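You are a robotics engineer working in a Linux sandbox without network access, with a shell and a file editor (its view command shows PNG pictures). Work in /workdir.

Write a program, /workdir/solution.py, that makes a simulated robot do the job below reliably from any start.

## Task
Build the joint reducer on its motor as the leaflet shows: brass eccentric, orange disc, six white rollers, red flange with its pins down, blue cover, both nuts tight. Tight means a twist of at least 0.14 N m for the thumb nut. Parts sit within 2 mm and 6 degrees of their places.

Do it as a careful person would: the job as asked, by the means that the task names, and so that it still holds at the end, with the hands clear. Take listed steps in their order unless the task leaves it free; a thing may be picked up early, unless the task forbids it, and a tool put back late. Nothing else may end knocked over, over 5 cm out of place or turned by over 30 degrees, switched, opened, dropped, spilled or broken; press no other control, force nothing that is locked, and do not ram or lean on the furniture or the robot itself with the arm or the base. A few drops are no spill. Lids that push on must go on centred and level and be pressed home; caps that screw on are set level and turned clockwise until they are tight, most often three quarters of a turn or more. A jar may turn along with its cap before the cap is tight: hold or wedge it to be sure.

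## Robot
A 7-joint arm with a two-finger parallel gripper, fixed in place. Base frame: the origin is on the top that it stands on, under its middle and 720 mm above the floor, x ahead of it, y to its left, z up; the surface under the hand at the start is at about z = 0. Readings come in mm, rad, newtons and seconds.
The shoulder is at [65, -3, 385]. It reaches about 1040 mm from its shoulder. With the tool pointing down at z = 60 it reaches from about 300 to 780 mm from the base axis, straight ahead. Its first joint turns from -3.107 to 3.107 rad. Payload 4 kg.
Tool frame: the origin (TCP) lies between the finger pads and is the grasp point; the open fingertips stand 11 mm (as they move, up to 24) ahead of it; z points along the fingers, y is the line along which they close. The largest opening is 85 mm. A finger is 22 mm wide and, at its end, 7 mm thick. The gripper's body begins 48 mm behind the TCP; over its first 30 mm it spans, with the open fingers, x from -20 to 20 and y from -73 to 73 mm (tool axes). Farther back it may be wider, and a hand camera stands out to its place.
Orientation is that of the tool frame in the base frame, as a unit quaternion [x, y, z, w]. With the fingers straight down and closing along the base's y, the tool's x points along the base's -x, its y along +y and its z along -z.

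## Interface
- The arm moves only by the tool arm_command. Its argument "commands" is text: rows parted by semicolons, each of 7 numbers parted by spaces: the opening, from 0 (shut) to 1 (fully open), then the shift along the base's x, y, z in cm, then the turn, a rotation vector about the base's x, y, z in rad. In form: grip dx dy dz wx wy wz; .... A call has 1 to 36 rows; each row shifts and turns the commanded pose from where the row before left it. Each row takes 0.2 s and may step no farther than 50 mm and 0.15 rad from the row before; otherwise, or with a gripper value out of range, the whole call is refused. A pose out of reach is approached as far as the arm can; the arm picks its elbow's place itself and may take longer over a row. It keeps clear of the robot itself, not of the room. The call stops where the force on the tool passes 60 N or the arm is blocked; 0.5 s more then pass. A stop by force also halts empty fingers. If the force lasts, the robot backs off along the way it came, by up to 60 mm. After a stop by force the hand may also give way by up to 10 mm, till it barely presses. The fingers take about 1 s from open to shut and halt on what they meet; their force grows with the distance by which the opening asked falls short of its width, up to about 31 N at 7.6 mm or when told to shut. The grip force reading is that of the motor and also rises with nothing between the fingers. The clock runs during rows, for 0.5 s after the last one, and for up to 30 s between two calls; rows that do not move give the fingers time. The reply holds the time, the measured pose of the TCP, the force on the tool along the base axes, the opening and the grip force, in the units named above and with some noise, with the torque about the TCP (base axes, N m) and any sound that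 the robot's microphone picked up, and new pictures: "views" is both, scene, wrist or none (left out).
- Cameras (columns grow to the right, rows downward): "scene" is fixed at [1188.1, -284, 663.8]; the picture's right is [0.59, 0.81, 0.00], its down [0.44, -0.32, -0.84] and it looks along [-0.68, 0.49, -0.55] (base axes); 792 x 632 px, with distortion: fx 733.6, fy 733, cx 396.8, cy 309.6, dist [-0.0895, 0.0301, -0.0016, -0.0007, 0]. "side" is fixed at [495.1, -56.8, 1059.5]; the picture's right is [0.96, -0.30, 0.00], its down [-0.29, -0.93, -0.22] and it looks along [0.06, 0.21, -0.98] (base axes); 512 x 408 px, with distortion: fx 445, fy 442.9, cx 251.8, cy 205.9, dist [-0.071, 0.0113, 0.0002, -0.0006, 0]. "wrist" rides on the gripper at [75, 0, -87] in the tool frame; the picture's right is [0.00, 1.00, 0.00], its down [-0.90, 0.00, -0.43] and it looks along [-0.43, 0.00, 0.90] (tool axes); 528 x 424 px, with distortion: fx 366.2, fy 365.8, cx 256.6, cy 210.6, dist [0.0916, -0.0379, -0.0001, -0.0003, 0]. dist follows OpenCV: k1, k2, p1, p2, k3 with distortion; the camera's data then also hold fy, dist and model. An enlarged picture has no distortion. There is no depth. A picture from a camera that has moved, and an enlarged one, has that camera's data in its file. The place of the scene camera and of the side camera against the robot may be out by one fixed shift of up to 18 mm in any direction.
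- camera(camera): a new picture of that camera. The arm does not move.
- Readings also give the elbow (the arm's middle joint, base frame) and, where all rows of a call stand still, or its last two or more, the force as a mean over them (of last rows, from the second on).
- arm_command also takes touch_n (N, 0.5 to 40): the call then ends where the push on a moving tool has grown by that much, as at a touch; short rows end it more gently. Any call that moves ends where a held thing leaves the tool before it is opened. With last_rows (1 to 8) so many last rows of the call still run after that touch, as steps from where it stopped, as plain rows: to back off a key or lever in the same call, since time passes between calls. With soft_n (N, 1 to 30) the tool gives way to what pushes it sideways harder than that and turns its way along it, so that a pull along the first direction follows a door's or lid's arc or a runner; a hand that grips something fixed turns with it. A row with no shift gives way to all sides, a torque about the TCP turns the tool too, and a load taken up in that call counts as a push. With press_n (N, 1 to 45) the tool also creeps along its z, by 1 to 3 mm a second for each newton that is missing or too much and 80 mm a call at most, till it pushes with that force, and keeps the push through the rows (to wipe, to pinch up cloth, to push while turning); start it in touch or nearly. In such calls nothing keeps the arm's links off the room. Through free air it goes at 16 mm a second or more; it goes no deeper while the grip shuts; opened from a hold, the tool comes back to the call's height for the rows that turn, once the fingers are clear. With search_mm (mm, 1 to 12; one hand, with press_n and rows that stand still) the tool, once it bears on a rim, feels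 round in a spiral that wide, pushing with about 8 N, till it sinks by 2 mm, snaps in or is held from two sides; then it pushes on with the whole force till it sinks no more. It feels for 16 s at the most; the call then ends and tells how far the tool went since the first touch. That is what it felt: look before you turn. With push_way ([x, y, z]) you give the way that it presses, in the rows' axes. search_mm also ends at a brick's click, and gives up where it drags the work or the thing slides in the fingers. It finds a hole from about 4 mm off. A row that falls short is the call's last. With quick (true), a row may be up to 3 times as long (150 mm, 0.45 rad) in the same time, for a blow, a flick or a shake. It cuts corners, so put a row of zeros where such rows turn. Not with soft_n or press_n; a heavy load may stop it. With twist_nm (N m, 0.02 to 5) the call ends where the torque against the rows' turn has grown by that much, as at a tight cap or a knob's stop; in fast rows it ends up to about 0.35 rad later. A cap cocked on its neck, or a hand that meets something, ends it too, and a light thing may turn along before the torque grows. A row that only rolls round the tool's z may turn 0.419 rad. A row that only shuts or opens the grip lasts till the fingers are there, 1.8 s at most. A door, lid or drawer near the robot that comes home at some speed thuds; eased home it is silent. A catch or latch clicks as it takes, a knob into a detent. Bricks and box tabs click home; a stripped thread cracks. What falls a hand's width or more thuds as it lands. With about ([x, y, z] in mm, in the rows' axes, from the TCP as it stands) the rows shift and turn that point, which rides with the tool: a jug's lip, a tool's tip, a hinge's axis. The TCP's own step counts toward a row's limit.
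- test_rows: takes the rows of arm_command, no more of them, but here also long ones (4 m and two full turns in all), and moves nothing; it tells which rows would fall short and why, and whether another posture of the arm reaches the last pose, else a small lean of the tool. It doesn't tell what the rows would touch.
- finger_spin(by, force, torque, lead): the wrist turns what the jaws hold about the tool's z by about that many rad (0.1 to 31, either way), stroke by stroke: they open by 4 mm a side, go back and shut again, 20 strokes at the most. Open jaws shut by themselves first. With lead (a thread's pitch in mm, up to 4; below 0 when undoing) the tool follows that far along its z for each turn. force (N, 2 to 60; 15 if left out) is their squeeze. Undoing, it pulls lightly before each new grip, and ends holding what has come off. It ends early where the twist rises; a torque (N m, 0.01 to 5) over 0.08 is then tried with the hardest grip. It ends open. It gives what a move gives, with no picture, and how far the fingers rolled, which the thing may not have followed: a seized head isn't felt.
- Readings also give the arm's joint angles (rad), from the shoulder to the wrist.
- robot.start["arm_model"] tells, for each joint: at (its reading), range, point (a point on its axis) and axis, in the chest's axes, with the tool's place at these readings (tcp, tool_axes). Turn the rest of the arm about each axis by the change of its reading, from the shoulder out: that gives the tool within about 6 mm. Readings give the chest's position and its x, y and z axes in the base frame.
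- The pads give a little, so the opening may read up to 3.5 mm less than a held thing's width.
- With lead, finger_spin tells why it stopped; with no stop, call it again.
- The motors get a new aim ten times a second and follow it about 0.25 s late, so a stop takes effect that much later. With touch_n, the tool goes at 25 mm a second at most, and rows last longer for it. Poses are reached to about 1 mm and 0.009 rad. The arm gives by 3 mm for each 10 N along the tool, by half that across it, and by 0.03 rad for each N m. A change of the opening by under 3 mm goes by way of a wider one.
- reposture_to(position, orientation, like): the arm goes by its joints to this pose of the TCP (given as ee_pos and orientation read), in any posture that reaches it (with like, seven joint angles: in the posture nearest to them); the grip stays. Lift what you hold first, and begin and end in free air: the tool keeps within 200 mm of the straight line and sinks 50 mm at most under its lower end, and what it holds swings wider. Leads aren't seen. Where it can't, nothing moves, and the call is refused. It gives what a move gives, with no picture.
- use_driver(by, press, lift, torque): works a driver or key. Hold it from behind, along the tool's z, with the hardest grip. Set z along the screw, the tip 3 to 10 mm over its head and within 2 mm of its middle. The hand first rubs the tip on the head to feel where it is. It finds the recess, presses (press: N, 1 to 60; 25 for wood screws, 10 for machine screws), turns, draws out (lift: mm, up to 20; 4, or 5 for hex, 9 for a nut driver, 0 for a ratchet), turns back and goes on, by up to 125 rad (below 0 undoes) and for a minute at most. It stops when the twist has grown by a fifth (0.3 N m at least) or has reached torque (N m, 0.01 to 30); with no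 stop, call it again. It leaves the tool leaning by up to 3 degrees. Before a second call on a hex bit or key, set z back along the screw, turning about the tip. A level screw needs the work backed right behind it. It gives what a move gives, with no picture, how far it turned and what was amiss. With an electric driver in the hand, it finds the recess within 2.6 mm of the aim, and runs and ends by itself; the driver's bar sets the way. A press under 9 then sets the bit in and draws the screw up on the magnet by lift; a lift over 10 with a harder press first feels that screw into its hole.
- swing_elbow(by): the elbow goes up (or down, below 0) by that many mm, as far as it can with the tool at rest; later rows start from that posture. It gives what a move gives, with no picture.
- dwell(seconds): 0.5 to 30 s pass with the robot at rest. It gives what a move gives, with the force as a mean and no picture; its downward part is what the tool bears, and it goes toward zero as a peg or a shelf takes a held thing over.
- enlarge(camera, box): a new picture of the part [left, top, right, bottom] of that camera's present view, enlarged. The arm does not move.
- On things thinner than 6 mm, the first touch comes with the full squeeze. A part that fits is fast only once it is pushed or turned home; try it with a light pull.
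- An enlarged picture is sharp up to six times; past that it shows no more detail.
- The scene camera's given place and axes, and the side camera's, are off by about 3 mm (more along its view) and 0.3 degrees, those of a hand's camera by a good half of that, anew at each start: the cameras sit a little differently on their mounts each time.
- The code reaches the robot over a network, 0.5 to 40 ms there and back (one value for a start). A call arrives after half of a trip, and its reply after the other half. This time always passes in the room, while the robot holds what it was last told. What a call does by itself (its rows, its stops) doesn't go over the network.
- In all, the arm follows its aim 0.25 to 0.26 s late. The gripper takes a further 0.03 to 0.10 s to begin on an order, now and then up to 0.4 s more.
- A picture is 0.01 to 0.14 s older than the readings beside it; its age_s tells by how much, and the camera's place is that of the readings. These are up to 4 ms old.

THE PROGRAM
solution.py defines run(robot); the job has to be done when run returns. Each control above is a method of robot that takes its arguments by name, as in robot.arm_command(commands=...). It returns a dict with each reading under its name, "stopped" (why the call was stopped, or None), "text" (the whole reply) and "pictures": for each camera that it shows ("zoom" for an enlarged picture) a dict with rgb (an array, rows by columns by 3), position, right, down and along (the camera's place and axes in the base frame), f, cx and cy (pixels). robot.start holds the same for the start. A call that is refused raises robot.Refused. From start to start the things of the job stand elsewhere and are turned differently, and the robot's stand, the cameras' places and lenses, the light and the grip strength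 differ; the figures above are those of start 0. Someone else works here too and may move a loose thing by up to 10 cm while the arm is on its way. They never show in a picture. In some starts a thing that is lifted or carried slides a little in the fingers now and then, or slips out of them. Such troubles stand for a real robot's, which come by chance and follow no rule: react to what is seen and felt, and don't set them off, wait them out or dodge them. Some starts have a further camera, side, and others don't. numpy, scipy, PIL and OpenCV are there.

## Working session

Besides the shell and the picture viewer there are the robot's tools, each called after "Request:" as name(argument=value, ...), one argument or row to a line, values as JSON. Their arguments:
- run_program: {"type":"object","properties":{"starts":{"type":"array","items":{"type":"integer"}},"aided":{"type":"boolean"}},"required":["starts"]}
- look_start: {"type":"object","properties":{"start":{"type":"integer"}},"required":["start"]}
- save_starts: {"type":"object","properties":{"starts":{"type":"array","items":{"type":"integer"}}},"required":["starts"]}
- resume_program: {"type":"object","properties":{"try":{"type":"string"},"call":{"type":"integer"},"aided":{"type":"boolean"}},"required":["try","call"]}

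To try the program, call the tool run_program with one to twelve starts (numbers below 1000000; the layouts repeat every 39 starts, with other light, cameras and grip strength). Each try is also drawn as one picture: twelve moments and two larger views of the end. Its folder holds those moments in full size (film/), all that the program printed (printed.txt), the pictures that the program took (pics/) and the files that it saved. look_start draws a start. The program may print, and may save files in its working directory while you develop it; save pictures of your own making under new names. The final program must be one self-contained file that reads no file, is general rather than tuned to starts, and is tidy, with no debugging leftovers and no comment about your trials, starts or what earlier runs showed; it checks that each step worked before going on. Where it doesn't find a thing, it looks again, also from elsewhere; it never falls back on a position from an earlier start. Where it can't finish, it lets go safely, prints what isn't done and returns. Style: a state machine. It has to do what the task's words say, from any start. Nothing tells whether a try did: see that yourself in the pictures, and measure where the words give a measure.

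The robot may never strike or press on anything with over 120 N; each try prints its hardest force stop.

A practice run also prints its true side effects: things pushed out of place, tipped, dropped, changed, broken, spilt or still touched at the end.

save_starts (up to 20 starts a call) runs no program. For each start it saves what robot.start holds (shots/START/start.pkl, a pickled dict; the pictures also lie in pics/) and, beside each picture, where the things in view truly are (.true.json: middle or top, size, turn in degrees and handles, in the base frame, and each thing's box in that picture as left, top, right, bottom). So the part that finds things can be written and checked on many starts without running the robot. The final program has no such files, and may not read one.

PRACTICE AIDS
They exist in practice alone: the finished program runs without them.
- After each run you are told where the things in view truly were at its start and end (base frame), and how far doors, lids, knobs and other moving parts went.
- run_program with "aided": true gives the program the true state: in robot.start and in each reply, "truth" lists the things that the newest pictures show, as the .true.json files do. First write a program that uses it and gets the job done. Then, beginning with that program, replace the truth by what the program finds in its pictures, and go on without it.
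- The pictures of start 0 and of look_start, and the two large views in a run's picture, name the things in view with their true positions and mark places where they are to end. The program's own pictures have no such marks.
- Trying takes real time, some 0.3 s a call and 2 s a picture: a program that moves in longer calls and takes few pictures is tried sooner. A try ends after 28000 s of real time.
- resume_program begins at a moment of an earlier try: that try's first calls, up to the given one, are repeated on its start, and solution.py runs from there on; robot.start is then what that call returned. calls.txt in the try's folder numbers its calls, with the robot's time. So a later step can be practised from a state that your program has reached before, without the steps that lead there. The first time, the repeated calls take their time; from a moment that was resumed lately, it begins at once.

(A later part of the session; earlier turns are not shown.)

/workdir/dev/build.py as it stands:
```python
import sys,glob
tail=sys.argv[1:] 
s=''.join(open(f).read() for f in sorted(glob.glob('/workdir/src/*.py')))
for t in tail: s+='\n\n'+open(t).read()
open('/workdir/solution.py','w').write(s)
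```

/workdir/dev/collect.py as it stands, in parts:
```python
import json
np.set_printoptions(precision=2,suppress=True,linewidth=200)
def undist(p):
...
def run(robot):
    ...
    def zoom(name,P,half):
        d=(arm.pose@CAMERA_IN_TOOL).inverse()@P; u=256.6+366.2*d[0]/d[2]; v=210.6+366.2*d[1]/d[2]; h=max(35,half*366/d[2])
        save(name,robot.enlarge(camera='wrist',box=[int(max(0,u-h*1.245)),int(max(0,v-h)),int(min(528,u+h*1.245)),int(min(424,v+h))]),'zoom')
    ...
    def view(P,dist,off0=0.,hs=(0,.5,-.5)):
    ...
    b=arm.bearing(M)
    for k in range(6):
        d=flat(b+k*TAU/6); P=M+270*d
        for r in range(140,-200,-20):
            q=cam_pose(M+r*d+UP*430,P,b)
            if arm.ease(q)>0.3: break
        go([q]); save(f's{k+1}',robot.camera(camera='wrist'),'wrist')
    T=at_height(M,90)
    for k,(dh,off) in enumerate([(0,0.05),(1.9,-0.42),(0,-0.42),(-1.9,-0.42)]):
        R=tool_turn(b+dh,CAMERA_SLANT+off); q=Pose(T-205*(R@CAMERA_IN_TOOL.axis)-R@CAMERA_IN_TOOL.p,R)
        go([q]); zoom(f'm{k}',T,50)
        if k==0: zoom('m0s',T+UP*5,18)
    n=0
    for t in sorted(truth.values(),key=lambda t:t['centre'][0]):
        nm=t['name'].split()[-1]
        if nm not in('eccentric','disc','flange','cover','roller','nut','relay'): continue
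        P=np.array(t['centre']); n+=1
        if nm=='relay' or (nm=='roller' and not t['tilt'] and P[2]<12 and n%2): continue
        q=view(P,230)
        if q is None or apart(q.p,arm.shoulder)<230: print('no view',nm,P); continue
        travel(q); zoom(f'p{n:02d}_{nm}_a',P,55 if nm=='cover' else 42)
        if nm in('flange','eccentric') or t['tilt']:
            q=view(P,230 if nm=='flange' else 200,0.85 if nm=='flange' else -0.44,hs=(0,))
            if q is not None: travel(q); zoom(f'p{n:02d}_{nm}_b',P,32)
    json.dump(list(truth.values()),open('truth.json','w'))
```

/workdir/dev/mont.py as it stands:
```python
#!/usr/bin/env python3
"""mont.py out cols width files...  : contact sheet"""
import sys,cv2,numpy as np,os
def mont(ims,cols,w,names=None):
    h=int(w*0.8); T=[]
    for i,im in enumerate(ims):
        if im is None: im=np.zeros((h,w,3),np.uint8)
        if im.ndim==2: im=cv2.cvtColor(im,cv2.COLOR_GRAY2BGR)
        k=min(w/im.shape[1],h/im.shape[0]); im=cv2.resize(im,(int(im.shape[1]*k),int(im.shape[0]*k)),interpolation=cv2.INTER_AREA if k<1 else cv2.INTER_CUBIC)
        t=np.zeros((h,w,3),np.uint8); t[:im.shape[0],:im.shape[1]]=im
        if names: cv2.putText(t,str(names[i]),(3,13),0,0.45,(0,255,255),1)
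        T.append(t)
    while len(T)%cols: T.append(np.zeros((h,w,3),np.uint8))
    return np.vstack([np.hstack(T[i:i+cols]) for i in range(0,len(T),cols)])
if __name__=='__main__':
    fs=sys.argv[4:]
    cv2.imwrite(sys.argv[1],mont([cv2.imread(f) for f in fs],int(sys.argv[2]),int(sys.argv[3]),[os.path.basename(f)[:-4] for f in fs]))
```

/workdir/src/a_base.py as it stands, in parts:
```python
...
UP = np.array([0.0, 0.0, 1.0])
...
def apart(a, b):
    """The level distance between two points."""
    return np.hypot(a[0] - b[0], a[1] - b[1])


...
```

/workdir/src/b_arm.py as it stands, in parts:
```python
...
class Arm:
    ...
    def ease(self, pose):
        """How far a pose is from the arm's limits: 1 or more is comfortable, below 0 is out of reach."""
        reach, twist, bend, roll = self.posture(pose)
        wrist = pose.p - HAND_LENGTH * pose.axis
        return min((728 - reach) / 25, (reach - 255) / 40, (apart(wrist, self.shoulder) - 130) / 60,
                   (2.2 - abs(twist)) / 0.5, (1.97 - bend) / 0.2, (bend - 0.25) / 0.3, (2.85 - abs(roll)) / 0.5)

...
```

View /workdir/my/a.png

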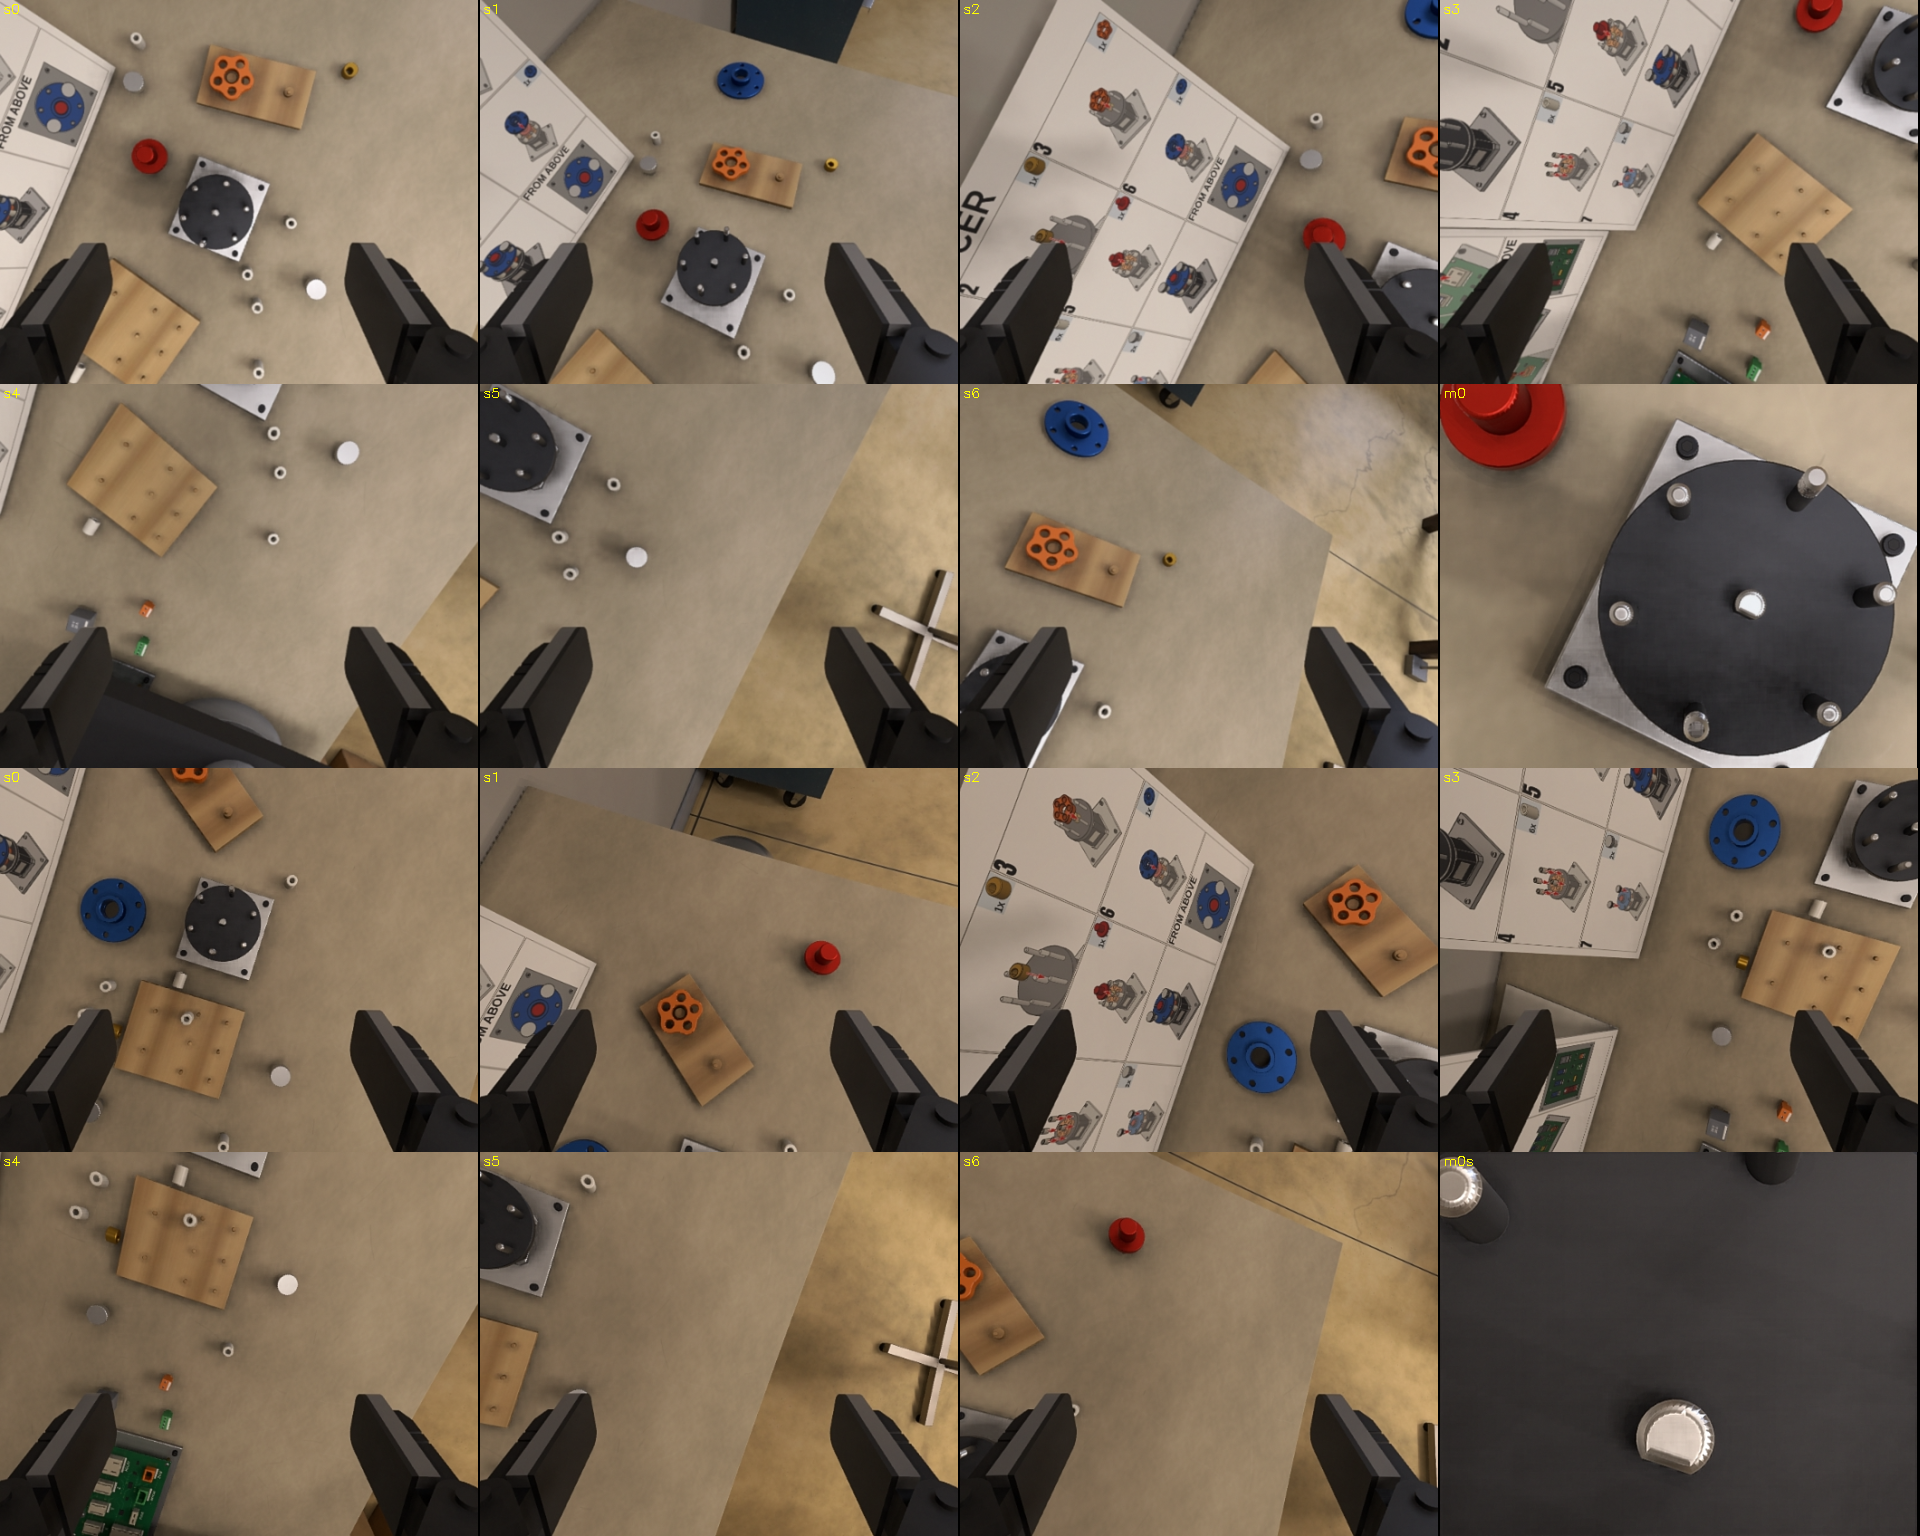

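View /workdir/my/b.png

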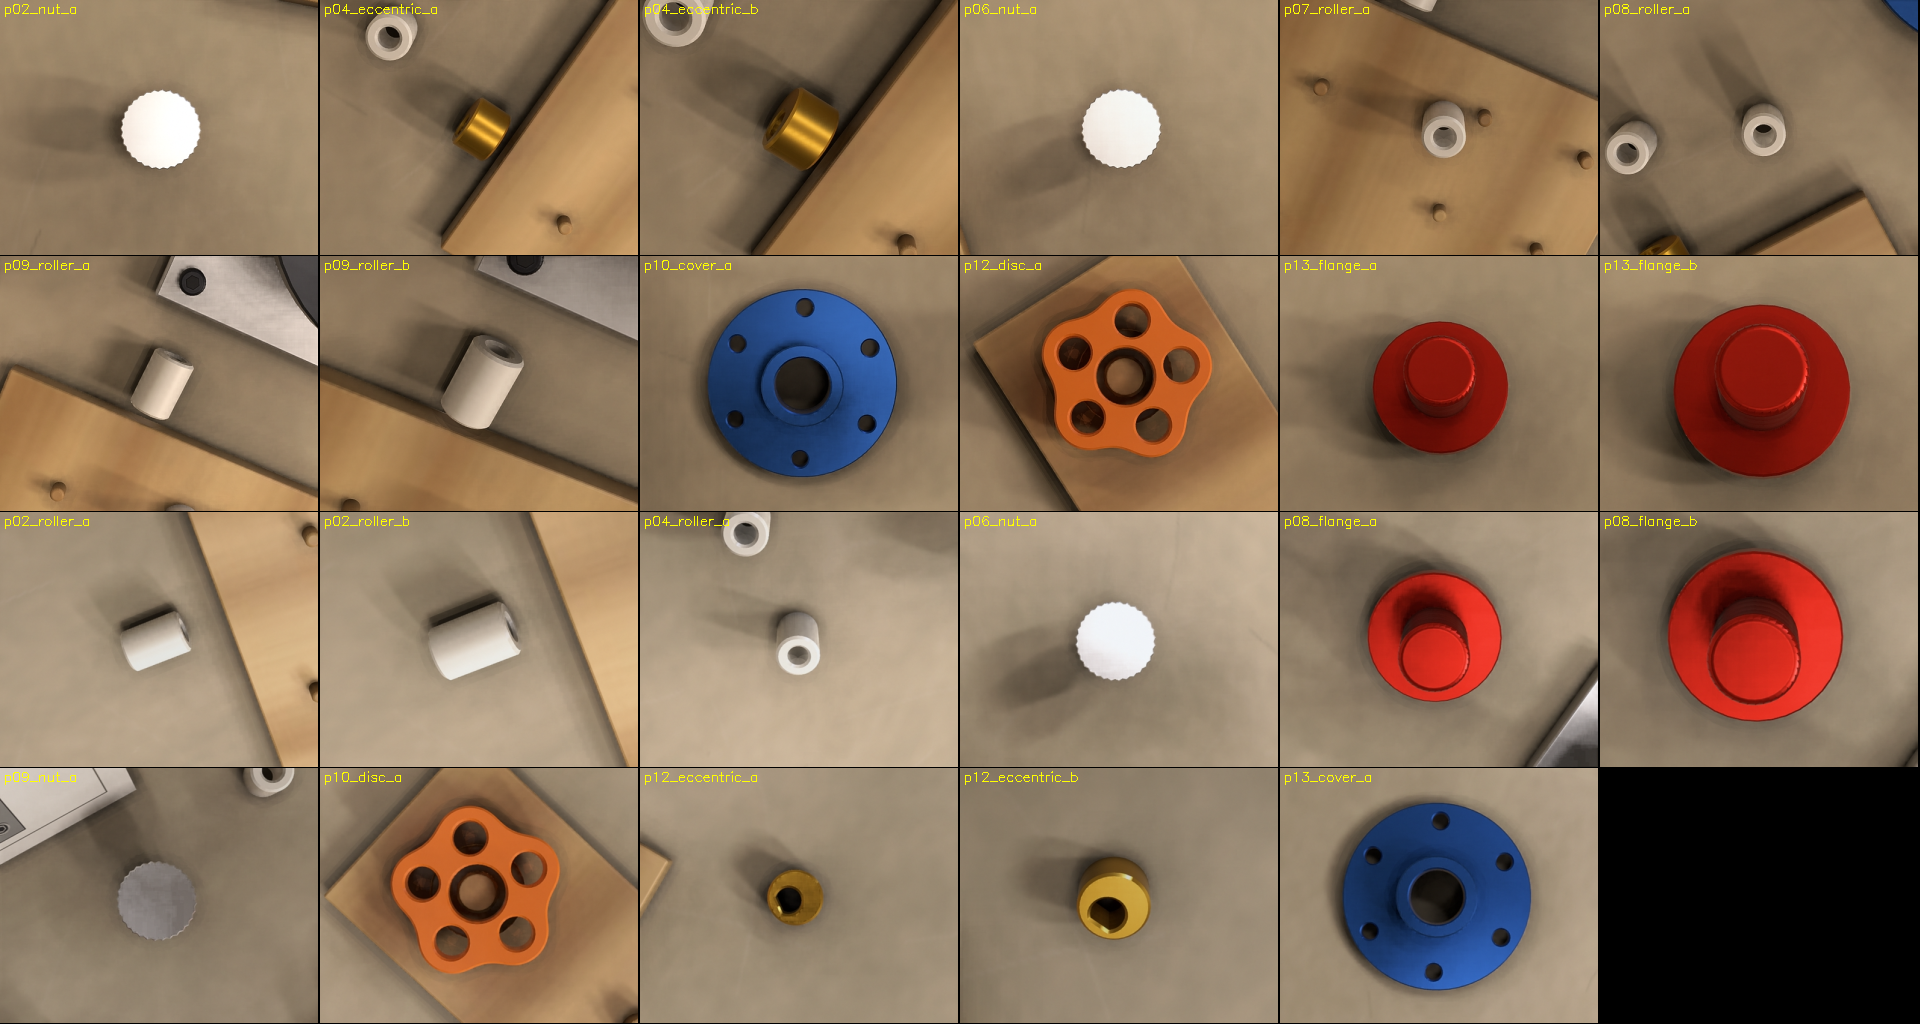

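```bash
cd /workdir; python3 - <<'EOF'
s=open('src/b_arm.py').read()
s=s.replace("(bend - 0.25) / 0.3","(bend - 0.4) / 0.25")
open('src/b_arm.py','w').write(s)
s=open('dev/collect.py').read()
s=s.replace("import json\n","import json,functools\nLOG=open('log.txt','w'); print=functools.partial(print,file=LOG,flush=True)\n")
s=s.replace("enumerate([(0,0.05),(1.9,-0.42),(0,-0.42),(-1.9,-0.42)])","enumerate([(2.0,-0.445),(0,-0.445),(-2.0,-0.445),(0,-0.85 if apart(M,arm.shoulder)<560 else -0.1)])")
s=s.replace("        if k==0: zoom('m0s',T+UP*5,18)\n","")
s=s.replace("q=view(P,230)\n","q=view(P,200,-0.445,hs=(0,))\n")
s=s.replace("q=view(P,230 if nm=='flange' else 200,0.85 if nm=='flange' else -0.44,hs=(0,))","q=view(P,260 if nm=='flange' else 200,-0.9 if nm=='flange' and apart(P,arm.shoulder)<450 else 0.9 if nm=='flange' else -0.445,hs=(0,) if nm=='flange' else (1.,-1.))")
s=s.replace("zoom(f'p{n:02d}_{nm}_a',P,55 if nm=='cover' else 42)","zoom(f'p{n:02d}_{nm}_a',P,55 if nm=='cover' else 36)")
s=s.replace("if q is None or apart(q.p,arm.shoulder)<230","if q is None or apart(q.p,arm.shoulder)<200")
open('dev/collect.py','w').write(s)
EOF
python3 dev/build.py dev/collect.py
```

```text
(no output)
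```

Request:
run_program(
  starts=[3,6,7,20,22,25,26,27,30,36],
  aided=true,
)

```text
start 3: the program ran to its end; ended at 71 s after 48 calls; force stops 0; side effects: none; picture: runs/008_start3/film.png
truly, at the start (base frame, mm): brass eccentric middle [815.0, 203.0, 6.0], turned 100.0 degrees; lobed disc middle [655.0, 183.0, 22.0], turned -14.0 degrees; ring roller middle [397.0, 371.0, 10.0], turned -132.0 degrees; ring roller middle [382.0, 60.0, 10.0], turned -177.0 degrees; ring roller middle [424.0, 440.0, 10.0], turned 78.0 degrees; ring roller middle [255.0, 353.0, 10.0], turned -44.0 degrees; ring roller middle [323.0, 119.0, 10.0], turned 91.0 degrees; ring roller middle [471.0, 164.0, 10.0], turned 44.0 degrees; output flange middle [545.0, 400.0, 20.0], turned 42.0 degrees; reducer cover middle [830.0, 394.0, 9.0], turned 58.0 degrees; thumb nut middle [274.0, 304.0, 11.0], turned 63.0 degrees; thumb nut middle [522.0, 90.0, 13.0], turned -71.0 degrees; disc holder middle [641.0, 154.0, 11.0], turned -29.0 degrees
truly, at the end (base frame, mm): brass eccentric middle [815.0, 203.0, 6.0], turned 100.0 degrees; lobed disc middle [655.0, 183.0, 22.0], turned -14.0 degrees; ring roller middle [397.0, 371.0, 10.0], turned -132.0 degrees; ring roller middle [382.0, 60.0, 10.0], turned -177.0 degrees; ring roller middle [424.0, 440.0, 10.0], turned 78.0 degrees; ring roller middle [255.0, 353.0, 10.0], turned -44.0 degrees; ring roller middle [323.0, 119.0, 10.0], turned 91.0 degrees; ring roller middle [471.0, 164.0, 10.0], turned 44.0 degrees; output flange middle [545.0, 400.0, 20.0], turned 42.0 degrees; reducer cover middle [830.0, 394.0, 9.0], turned 58.0 degrees; thumb nut middle [274.0, 304.0, 11.0], turned 63.0 degrees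; thumb nut middle [522.0, 90.0, 13.0], turned -71.0 degrees; disc holder middle [641.0, 154.0, 11.0], turned -29.0 degrees; reducer leaflet middle [446.0, 574.0, 133.0], turned -1.0 degrees

start 6: the program ran to its end; ended at 72 s after 45 calls; force stops 0; side effects: none; picture: runs/008_start6/film.png
truly, at the start (base frame, mm): brass eccentric middle [891.0, 191.0, 6.0], turned -19.0 degrees; lobed disc middle [710.0, 249.0, 22.0], turned 18.0 degrees; ring roller middle [382.0, 282.0, 19.0], turned 5.0 degrees; ring roller middle [596.0, 73.0, 10.0], turned 80.0 degrees; ring roller middle [566.0, 119.0, 10.0], turned -54.0 degrees; ring roller middle [310.0, 132.0, 10.0], turned -43.0 degrees; ring roller middle [527.0, 101.0, 10.0], turned -86.0 degrees; ring roller middle [462.0, 51.0, 10.0], turned -66.0 degrees; output flange middle [704.0, 84.0, 20.0], turned 178.0 degrees; reducer cover middle [850.0, 287.0, 9.0], turned 125.0 degrees; thumb nut middle [521.0, 56.0, 13.0], turned -52.0 degrees; thumb nut middle [453.0, 337.0, 13.0], turned -32.0 degrees; peg holder middle [407.0, 219.0, 8.0], turned 1.0 degrees; power connector middle [245.0, 190.0, 11.0], turned -5.0 degrees; motor connector middle [190.0, 175.0, 11.0], turned 3.0 degrees; plug-in relay middle [195.0, 260.0, 17.0], turned 6.0 degrees
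truly, at the end (base frame, mm): brass eccentric middle [891.0, 191.0, 6.0], turned -19.0 degrees; lobed disc middle [710.0, 249.0, 22.0], turned 18.0 degrees; ring roller middle [382.0, 282.0, 19.0], turned 5.0 degrees; ring roller middle [596.0, 73.0, 10.0], turned 80.0 degrees; ring roller middle [566.0, 119.0, 10.0], turned -54.0 degrees; ring roller middle [310.0, 132.0, 10.0], turned -43.0 degrees; ring roller middle [527.0, 101.0, 10.0], turned -86.0 degrees; ring roller middle [462.0, 51.0, 10.0], turned -66.0 degrees; output flange middle [704.0, 84.0, 20.0], turned 178.0 degrees; reducer cover middle [850.0, 287.0, 9.0], turned 125.0 degrees; thumb nut middle [521.0, 56.0, 13.0], turned -52.0 degrees; thumb nut middle [453.0, 337.0, 13.0], turned -32.0 degrees; disc holder middle [713.0, 218.0, 11.0], turned 3.0 degrees; reducer leaflet middle [535.0, 450.0, 133.0], turned -2.0 degrees

start 7: the program ran to its end; ended at 85 s after 53 calls; force stops 0; side effects: none; picture: runs/008_start7/film.png
truly, at the start (base frame, mm): brass eccentric middle [532.0, 146.0, 6.0], turned 42.0 degrees; lobed disc middle [644.0, 165.0, 22.0], turned 11.0 degrees; ring roller middle [400.0, 221.0, 10.0], turned 112.0 degrees; ring roller middle [429.0, 428.0, 7.0], turned 3.0 degrees; ring roller middle [245.0, 313.0, 10.0], turned 79.0 degrees; ring roller middle [565.0, 390.0, 10.0], turned 22.0 degrees; ring roller middle [330.0, 160.0, 10.0], turned 158.0 degrees; ring roller middle [517.0, 408.0, 10.0], turned -42.0 degrees; output flange middle [753.0, 114.0, 20.0], turned 156.0 degrees; reducer cover middle [798.0, 325.0, 9.0], turned 110.0 degrees; thumb nut middle [458.0, 200.0, 13.0], turned 14.0 degrees; thumb nut middle [491.0, 365.0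, 13.0], turned 159.0 degrees; mainboard leaflet middle [-5.0, 579.0, 133.0], turned 0.0 degrees; reducer leaflet middle [489.0, 550.0, 133.0], turned -4.0 degrees; plug-in relay middle [145.0, 310.0, 17.0], turned 6.0 degrees; peg holder middle [390.0, 339.0, 8.0], turned -7.0 degrees
truly, at the end (base frame, mm): brass eccentric middle [532.0, 146.0, 6.0], turned 42.0 degrees; lobed disc middle [644.0, 165.0, 22.0], turned 11.0 degrees; ring roller middle [400.0, 221.0, 10.0], turned 112.0 degrees; ring roller middle [429.0, 428.0, 7.0], turned 3.0 degrees; ring roller middle [245.0, 313.0, 10.0], turned 79.0 degrees; ring roller middle [565.0, 390.0, 10.0], turned 22.0 degrees; ring roller middle [330.0, 160.0, 10.0], turned 158.0 degrees; ring roller middle [517.0, 408.0, 10.0], turned -42.0 degrees; output flange middle [753.0, 114.0, 20.0], turned 156.0 degrees; reducer cover middle [798.0, 325.0, 9.0], turned 110.0 degrees; thumb nut middle [458.0, 200.0, 13.0], turned 14.0 degrees; thumb nut middle [491.0, 365.0, 13.0], turned 159.0 degrees; disc holder middle [644.0, 134.0, 11.0], turned -4.0 degrees; reducer leaflet middle [489.0, 550.0, 133.0], turned -4.0 degrees; peg holder middle [390.0, 339.0, 8.0], turned -7.0 degrees

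start 20: the program crashed; ended at 38 s after 28 calls; force stops 0; side effects: none; picture: runs/008_start20/film.png
truly, at the start (base frame, mm): brass eccentric middle [640.0, -184.0, 6.0], turned -117.0 degrees; lobed disc middle [493.0, -164.0, 22.0], turned -6.0 degrees; ring roller middle [392.0, 41.0, 10.0], turned -139.0 degrees; ring roller middle [435.0, 123.0, 10.0], turned 150.0 degrees; ring roller middle [205.0, 140.0, 10.0], turned -30.0 degrees; ring roller middle [315.0, -173.0, 10.0], turned 37.0 degrees; ring roller middle [241.0, -152.0, 10.0], turned 11.0 degrees; ring roller middle [555.0, 19.0, 10.0], turned 37.0 degrees; output flange middle [472.0, 37.0, 20.0], turned -176.0 degrees; reducer cover middle [697.0, -246.0, 9.0], turned 131.0 degrees; thumb nut middle [353.0, 234.0, 13.0], turned -125.0 degrees; thumb nut middle [146.0, 132.0, 13.0], turned -100.0 degrees; reducer leaflet middle [591.0, 221.0, 133.0], turned -45.0 degrees; peg holder middle [301.0, 74.0, 8.0], turned -45.0 degrees
truly, at the end (base frame, mm): brass eccentric middle [640.0, -184.0, 6.0], turned -117.0 degrees; lobed disc middle [493.0, -164.0, 22.0], turned -6.0 degrees; ring roller middle [392.0, 41.0, 10.0], turned -139.0 degrees; ring roller middle [435.0, 123.0, 10.0], turned 150.0 degrees; ring roller middle [205.0, 140.0, 10.0], turned -30.0 degrees; ring roller middle [315.0, -173.0, 10.0], turned 37.0 degrees; ring roller middle [241.0, -152.0, 10.0], turned 11.0 degrees; ring roller middle [555.0, 19.0, 10.0], turned 37.0 degrees; output flange middle [472.0, 37.0, 20.0], turned -176.0 degrees; reducer cover middle [697.0, -246.0, 9.0], turned 131.0 degrees; thumb nut middle [353.0, 234.0, 13.0], turned -125.0 degrees; thumb nut middle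 [146.0, 132.0, 13.0], turned -100.0 degrees; peg holder middle [301.0, 74.0, 8.0], turned -45.0 degrees; power connector middle [166.0, 173.0, 11.0], turned -50.0 degrees; motor connector middle [117.0, 202.0, 11.0], turned -42.0 degrees
Traceback (most recent call last):
  File "solution.py", line 272, in run
    travel(q); zoom(f'p{n:02d}_{nm}_a',P,55 if nm=='cover' else 36)
               ~~~~^^^^^^^^^^^^^^^^^^^^^^^^^^^^^^^^^^^^^^^^^^^^^^^^
  File "solution.py", line 228, in zoom
    save(name,robot.enlarge(camera='wrist',box=[int(max(0,u-h*1.245)),int(max(0,v-h)),int(min(528,u+h*1.245)),int(min(424,v+h))]),'zoom')
              ~~~~~~~~~~~~~^^^^^^^^^^^^^^^^^^^^^^^^^^^^^^^^^^^^^^^^^^^^^^^^^^^^^^^^^^^^^^^^^^^^^^^^^^^^^^^^^^^^^^^^^^^^^^^^^^^^^^
Refused: -23 is not a number from 0 to 528

start 22: the program crashed; ended at 35 s after 25 calls; force stops 0; side effects: none; picture: runs/008_start22/film.png
truly, at the start (base frame, mm): brass eccentric middle [578.0, 79.0, 6.0], turned 147.0 degrees; lobed disc middle [856.0, 281.0, 22.0], turned 18.0 degrees; ring roller middle [771.0, 184.0, 10.0], turned -69.0 degrees; ring roller middle [632.0, 324.0, 10.0], turned -122.0 degrees; ring roller middle [805.0, 62.0, 10.0], turned -32.0 degrees; ring roller middle [544.0, 269.0, 10.0], turned 51.0 degrees; ring roller middle [384.0, 237.0, 10.0], turned 173.0 degrees; ring roller middle [787.0, 236.0, 10.0], turned 58.0 degrees; output flange middle [696.0, 49.0, 20.0], turned -50.0 degrees; reducer cover middle [714.0, 336.0, 9.0], turned 172.0 degrees; thumb nut middle [587.0, 282.0, 13.0], turned 75.0 degrees; thumb nut middle [583.0, 347.0, 13.0], turned 122.0 degrees; plug-in relay middle [295.0, 260.0, 17.0], turned 6.0 degrees; power connector middle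 [345.0, 190.0, 11.0], turned -5.0 degrees; peg holder middle [496.0, 137.0, 8.0], turned -15.0 degrees; motor connector middle [290.0, 175.0, 11.0], turned 3.0 degrees
truly, at the end (base frame, mm): brass eccentric middle [578.0, 79.0, 6.0], turned 147.0 degrees; lobed disc middle [856.0, 281.0, 22.0], turned 18.0 degrees; ring roller middle [771.0, 184.0, 10.0], turned -69.0 degrees; ring roller middle [632.0, 324.0, 10.0], turned -122.0 degrees; ring roller middle [805.0, 62.0, 10.0], turned -32.0 degrees; ring roller middle [544.0, 269.0, 10.0], turned 51.0 degrees; ring roller middle [384.0, 237.0, 10.0], turned 173.0 degrees; ring roller middle [787.0, 236.0, 10.0], turned 58.0 degrees; output flange middle [696.0, 49.0, 20.0], turned -50.0 degrees; reducer cover middle [714.0, 336.0, 9.0], turned 172.0 degrees; thumb nut middle [587.0, 282.0, 13.0], turned 75.0 degrees; thumb nut middle [583.0, 347.0, 13.0], turned 122.0 degrees; peg holder middle [496.0, 137.0, 8.0], turned -15.0 degrees; disc holder middle [859.0, 250.0, 11.0], turned 3.0 degrees; reducer leaflet middle [687.0, 510.0, 133.0], turned 2.0 degrees; power connector middle [345.0, 190.0, 11.0], turned -5.0 degrees
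Traceback (most recent call last):
  File "solution.py", line 272, in run
    travel(q); zoom(f'p{n:02d}_{nm}_a',P,55 if nm=='cover' else 36)
               ~~~~^^^^^^^^^^^^^^^^^^^^^^^^^^^^^^^^^^^^^^^^^^^^^^^^
  File "solution.py", line 228, in zoom
    save(name,robot.enlarge(camera='wrist',box=[int(max(0,u-h*1.245)),int(max(0,v-h)),int(min(528,u+h*1.245)),int(min(424,v+h))]),'zoom')
              ~~~~~~~~~~~~~^^^^^^^^^^^^^^^^^^^^^^^^^^^^^^^^^^^^^^^^^^^^^^^^^^^^^^^^^^^^^^^^^^^^^^^^^^^^^^^^^^^^^^^^^^^^^^^^^^^^^^
Refused: 433 is not a number from 0 to 424

start 25: the program ran to its end; ended at 63 s after 48 calls; force stops 0; side effects: none; picture: runs/008_start25/film.png
truly, at the start (base frame, mm): brass eccentric middle [417.0, 147.0, 9.0], turned 4.0 degrees; lobed disc middle [741.0, 339.0, 22.0], turned 21.0 degrees; ring roller middle [596.0, 391.0, 10.0], turned 67.0 degrees; ring roller middle [281.0, 131.0, 10.0], turned 65.0 degrees; ring roller middle [656.0, 349.0, 10.0], turned -160.0 degrees; ring roller middle [410.0, 259.0, 19.0], turned -172.0 degrees; ring roller middle [427.0, 105.0, 10.0], turned 113.0 degrees; ring roller middle [283.0, 343.0, 10.0], turned -75.0 degrees; output flange middle [768.0, 95.0, 20.0], turned -96.0 degrees; reducer cover middle [928.0, 406.0, 9.0], turned 124.0 degrees; thumb nut middle [626.0, 244.0, 21.0], turned -180.0 degrees; thumb nut middle [545.0, 151.0, 13.0], turned 27.0 degrees; plug-in relay middle [195.0, 310.0, 17.0], turned 6.0 degrees; power connector middle [245.0, 240.0, 11.0], turned -5.0 degrees; motor connector middle [190.0, 225.0, 11.0], turned 3.0 degrees; peg holder middle [421.0, 234.0, 8.0], turned 4.0 degrees
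truly, at the end (base frame, mm): brass eccentric middle [417.0, 147.0, 9.0], turned 4.0 degrees; lobed disc middle [741.0, 339.0, 22.0], turned 21.0 degrees; ring roller middle [596.0, 391.0, 10.0], turned 67.0 degrees; ring roller middle [281.0, 131.0, 10.0], turned 65.0 degrees; ring roller middle [656.0, 349.0, 10.0], turned -160.0 degrees; ring roller middle [410.0, 259.0, 19.0], turned -172.0 degrees; ring roller middle [427.0, 105.0, 10.0], turned 113.0 degrees; ring roller middle [283.0, 343.0, 10.0], turned -75.0 degrees; output flange middle [768.0, 95.0, 20.0], turned -96.0 degrees; reducer cover middle [928.0, 406.0, 9.0], turned 124.0 degrees; thumb nut middle [626.0, 244.0, 21.0], turned -180.0 degrees; thumb nut middle [545.0, 151.0, 13.0], turned 27.0 degrees; disc holder middle [746.0, 308.0, 11.0], turned 6.0 degrees; reducer leaflet middle [586.0, 564.0, 133.0], turned -3.0 degrees

start 26: the program ran to its end; ended at 70 s after 45 calls; force stops 0; side effects: none; picture: runs/008_start26/film.png
truly, at the start (base frame, mm): brass eccentric middle [825.0, 235.0, 12.0], turned 24.0 degrees; lobed disc middle [665.0, 307.0, 22.0], turned 16.0 degrees; ring roller middle [541.0, 379.0, 10.0], turned -51.0 degrees; ring roller middle [219.0, 316.0, 10.0], turned -178.0 degrees; ring roller middle [589.0, 159.0, 10.0], turned 13.0 degrees; ring roller middle [392.0, 371.0, 10.0], turned 50.0 degrees; ring roller middle [398.0, 414.0, 10.0], turned 78.0 degrees; ring roller middle [623.0, 399.0, 10.0], turned -123.0 degrees; output flange middle [707.0, 133.0, 20.0], turned -4.0 degrees; reducer cover middle [823.0, 270.0, 9.0], turned 21.0 degrees; thumb nut middle [505.0, 133.0, 13.0], turned -31.0 degrees; thumb nut middle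 [471.0, 404.0, 13.0], turned -166.0 degrees; peg holder middle [360.0, 265.0, 8.0], turned 0.0 degrees; power connector middle [195.0, 240.0, 11.0], turned -5.0 degrees
truly, at the end (base frame, mm): brass eccentric middle [825.0, 235.0, 12.0], turned 24.0 degrees; lobed disc middle [665.0, 307.0, 22.0], turned 16.0 degrees; ring roller middle [541.0, 379.0, 10.0], turned -51.0 degrees; ring roller middle [219.0, 316.0, 10.0], turned -178.0 degrees; ring roller middle [589.0, 159.0, 10.0], turned 13.0 degrees; ring roller middle [392.0, 371.0, 10.0], turned 50.0 degrees; ring roller middle [398.0, 414.0, 10.0], turned 78.0 degrees; ring roller middle [623.0, 399.0, 10.0], turned -123.0 degrees; output flange middle [707.0, 133.0, 20.0], turned -4.0 degrees; reducer cover middle [823.0, 270.0, 9.0], turned 21.0 degrees; thumb nut middle [505.0, 133.0, 13.0], turned -31.0 degrees; thumb nut middle [471.0, 404.0, 13.0], turned -166.0 degrees; disc holder middle [667.0, 275.0, 11.0], turned 1.0 degrees

start 27: the program ran to its end; ended at 65 s after 47 calls; force stops 0; side effects: none; picture: runs/008_start27/film.png
truly, at the start (base frame, mm): brass eccentric middle [431.0, 206.0, 6.0], turned -175.0 degrees; lobed disc middle [332.0, -117.0, 22.0], turned -110.0 degrees; ring roller middle [477.0, -1.0, 10.0], turned -39.0 degrees; ring roller middle [585.0, 173.0, 10.0], turned -106.0 degrees; ring roller middle [529.0, -11.0, 10.0], turned -118.0 degrees; ring roller middle [407.0, 56.0, 18.0], turned 10.0 degrees; ring roller middle [354.0, 148.0, 10.0], turned -53.0 degrees; ring roller middle [250.0, 242.0, 10.0], turned -148.0 degrees; output flange middle [158.0, -136.0, 20.0], turned 112.0 degrees; reducer cover middle [216.0,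 -240.0, 9.0], turned -43.0 degrees; thumb nut middle [248.0, 113.0, 13.0], turned 73.0 degrees; thumb nut middle [634.0, 103.0, 13.0], turned -144.0 degrees
truly, at the end (base frame, mm): brass eccentric middle [431.0, 206.0, 6.0], turned -175.0 degrees; lobed disc middle [332.0, -117.0, 22.0], turned -110.0 degrees; ring roller middle [477.0, -1.0, 10.0], turned -39.0 degrees; ring roller middle [585.0, 173.0, 10.0], turned -106.0 degrees; ring roller middle [529.0, -11.0, 10.0], turned -118.0 degrees; ring roller middle [407.0, 56.0, 18.0], turned 10.0 degrees; ring roller middle [354.0, 148.0, 10.0], turned -53.0 degrees; ring roller middle [250.0, 242.0, 10.0], turned -148.0 degrees; output flange middle [158.0, -136.0, 20.0], turned 112.0 degrees; reducer cover middle [216.0, -240.0, 9.0], turned -43.0 degrees; thumb nut middle [248.0, 113.0, 13.0], turned 73.0 degrees; thumb nut middle [634.0, 103.0, 13.0], turned -144.0 degrees; plug-in relay middle [682.0, 244.0, 17.0], turned -129.0 degrees; peg holder middle [499.0, 124.0, 8.0], turned -135.0 degrees; power connector middle [598.0, 258.0, 11.0], turned -140.0 degrees; motor connector middle [626.0, 308.0, 11.0], turned -132.0 degrees

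start 30: the program ran to its end; ended at 85 s after 51 calls; force stops 0; side effects: none; picture: runs/008_start30/film.png
truly, at the start (base frame, mm): brass eccentric middle [376.0, 757.0, 6.0], turned -30.0 degrees; lobed disc middle [350.0, 652.0, 22.0], turned 63.0 degrees; ring roller middle [28.0, 390.0, 10.0], turned -83.0 degrees; ring roller middle [161.0, 415.0, 7.0], turned 148.0 degrees; ring roller middle [-4.0, 432.0, 10.0], turned -106.0 degrees; ring roller middle [156.0, 224.0, 7.0], turned 147.0 degrees; ring roller middle [173.0, 439.0, 10.0], turned 47.0 degrees; ring roller middle [224.0, 656.0, 10.0], turned -53.0 degrees; output flange middle [300.0, 453.0, 20.0], turned -53.0 degrees; reducer cover middle [318.0, 835.0, 9.0], turned 167.0 degrees; thumb nut middle [-17.0, 362.0, 13.0], turned 58.0 degrees; thumb nut middle [121.0, 548.0, 13.0], turned -69.0 degrees; plug-in relay middle [-81.0, 286.0, 17.0], turned 51.0 degrees; mainboard leaflet middle [-377.0, 370.0, 133.0], turned 45.0 degrees; reducer leaflet middle [-14.0, 690.0, 133.0], turned 40.0 degrees; power connector middle [4.0, 272.0, 11.0], turned 40.0 degrees
truly, at the end (base frame, mm): brass eccentric middle [376.0, 757.0, 6.0], turned -30.0 degrees; lobed disc middle [350.0, 652.0, 22.0], turned 63.0 degrees; ring roller middle [28.0, 390.0, 10.0], turned -83.0 degrees; ring roller middle [161.0, 415.0, 7.0], turned 148.0 degrees; ring roller middle [-4.0, 432.0, 10.0], turned -106.0 degrees; ring roller middle [156.0, 224.0, 7.0], turned 147.0 degrees; ring roller middle [173.0, 439.0, 10.0], turned 47.0 degrees; ring roller middle [224.0, 656.0, 10.0], turned -53.0 degrees; output flange middle [300.0, 453.0, 20.0], turned -53.0 degrees; reducer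 cover middle [318.0, 835.0, 9.0], turned 167.0 degrees; thumb nut middle [-17.0, 362.0, 13.0], turned 58.0 degrees; thumb nut middle [121.0, 548.0, 13.0], turned -69.0 degrees; disc holder middle [374.0, 633.0, 11.0], turned 48.0 degrees; reducer leaflet middle [-14.0, 690.0, 133.0], turned 40.0 degrees

start 36: the program ran to its end; ended at 64 s after 46 calls; force stops 0; side effects: none; picture: runs/008_start36/film.png
truly, at the start (base frame, mm): brass eccentric middle [380.0, -129.0, 6.0], turned -133.0 degrees; lobed disc middle [730.0, -237.0, 22.0], turned -48.0 degrees; ring roller middle [606.0, -82.0, 10.0], turned 99.0 degrees; ring roller middle [607.0, -178.0, 18.0], turned 105.0 degrees; ring roller middle [387.0, -253.0, 10.0], turned 7.0 degrees; ring roller middle [599.0, -219.0, 18.0], turned -113.0 degrees; ring roller middle [561.0, -95.0, 10.0], turned 96.0 degrees; ring roller middle [315.0, -80.0, 10.0], turned -171.0 degrees; output flange middle [570.0, -382.0, 20.0], turned 105.0 degrees; reducer cover middle [867.0, -323.0, 9.0], turned 92.0 degrees; thumb nut middle [505.0, -294.0, 13.0], turned -50.0 degrees; thumb nut middle [546.0, 0.0, 13.0], turned 160.0 degrees
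truly, at the end (base frame, mm): brass eccentric middle [380.0, -129.0, 6.0], turned -133.0 degrees; lobed disc middle [730.0, -237.0, 22.0], turned -48.0 degrees; ring roller middle [606.0, -82.0, 10.0], turned 99.0 degrees; ring roller middle [607.0, -178.0, 18.0], turned 105.0 degrees; ring roller middle [387.0, -253.0, 10.0], turned 7.0 degrees; ring roller middle [599.0, -219.0, 18.0], turned -113.0 degrees; ring roller middle [561.0, -95.0, 10.0], turned 96.0 degrees; ring roller middle [315.0, -80.0, 10.0], turned -171.0 degrees; output flange middle [570.0, -382.0, 20.0], turned 105.0 degrees; reducer cover middle [867.0, -323.0, 9.0], turned 92.0 degrees; thumb nut middle [505.0, -294.0, 13.0], turned -50.0 degrees; thumb nut middle [546.0, 0.0, 13.0], turned 160.0 degrees; disc holder middle [703.0, -252.0, 11.0], turned -63.0 degrees; reducer leaflet middle [720.0, 26.0, 133.0], turned -42.0 degrees
```

```bash
cd /workdir; grep -h "no view" runs/008*/log.txt; cat runs/008*/log.txt | grep -c "^go"; python3 - <<'EOF'
import glob,re
for f in sorted(glob.glob('/workdir/runs/008*/log.txt')):
    q=[eval(re.search(r'q (\[.*?\])',l).group(1)) for l in open(f) if l.startswith('go')]
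    print(f[-20:],max(abs(x[2]) for x in q),min(x[5] for x in q))
EOF
python3 dev/mont.py my/b.png 6 320 runs/008_start3/p*nut_?.png runs/008_start6/p*nut_?.png runs/007_start9/p*nut*.png runs/008_start22/p*ecc*png runs/008_start26/p*ecc*png runs/008_start25/p*ecc*png runs/008_start2[07]/p*fla*png runs/008_start30/p*roller_b.png runs/008_start25/p*nut*png runs/008_start27/m?.png
```

```text
214
/008_start20/log.txt 2.728 0.506
/008_start22/log.txt 2.176 -2.051
/008_start25/log.txt 1.709 -1.517
/008_start26/log.txt 1.079 0.005
/008_start27/log.txt 0.805 0.531
s/008_start3/log.txt 1.126 -0.653
/008_start30/log.txt 1.791 -1.471
/008_start36/log.txt 1.173 -0.485
s/008_start6/log.txt 1.934 -1.689
s/008_start7/log.txt 1.089 0.021[ WARN:0@0.052] global loadsave.cpp:275 findDecoder imread_('runs/008_start22/p*ecc*png'): can't open/read file: check file path/integrity
```

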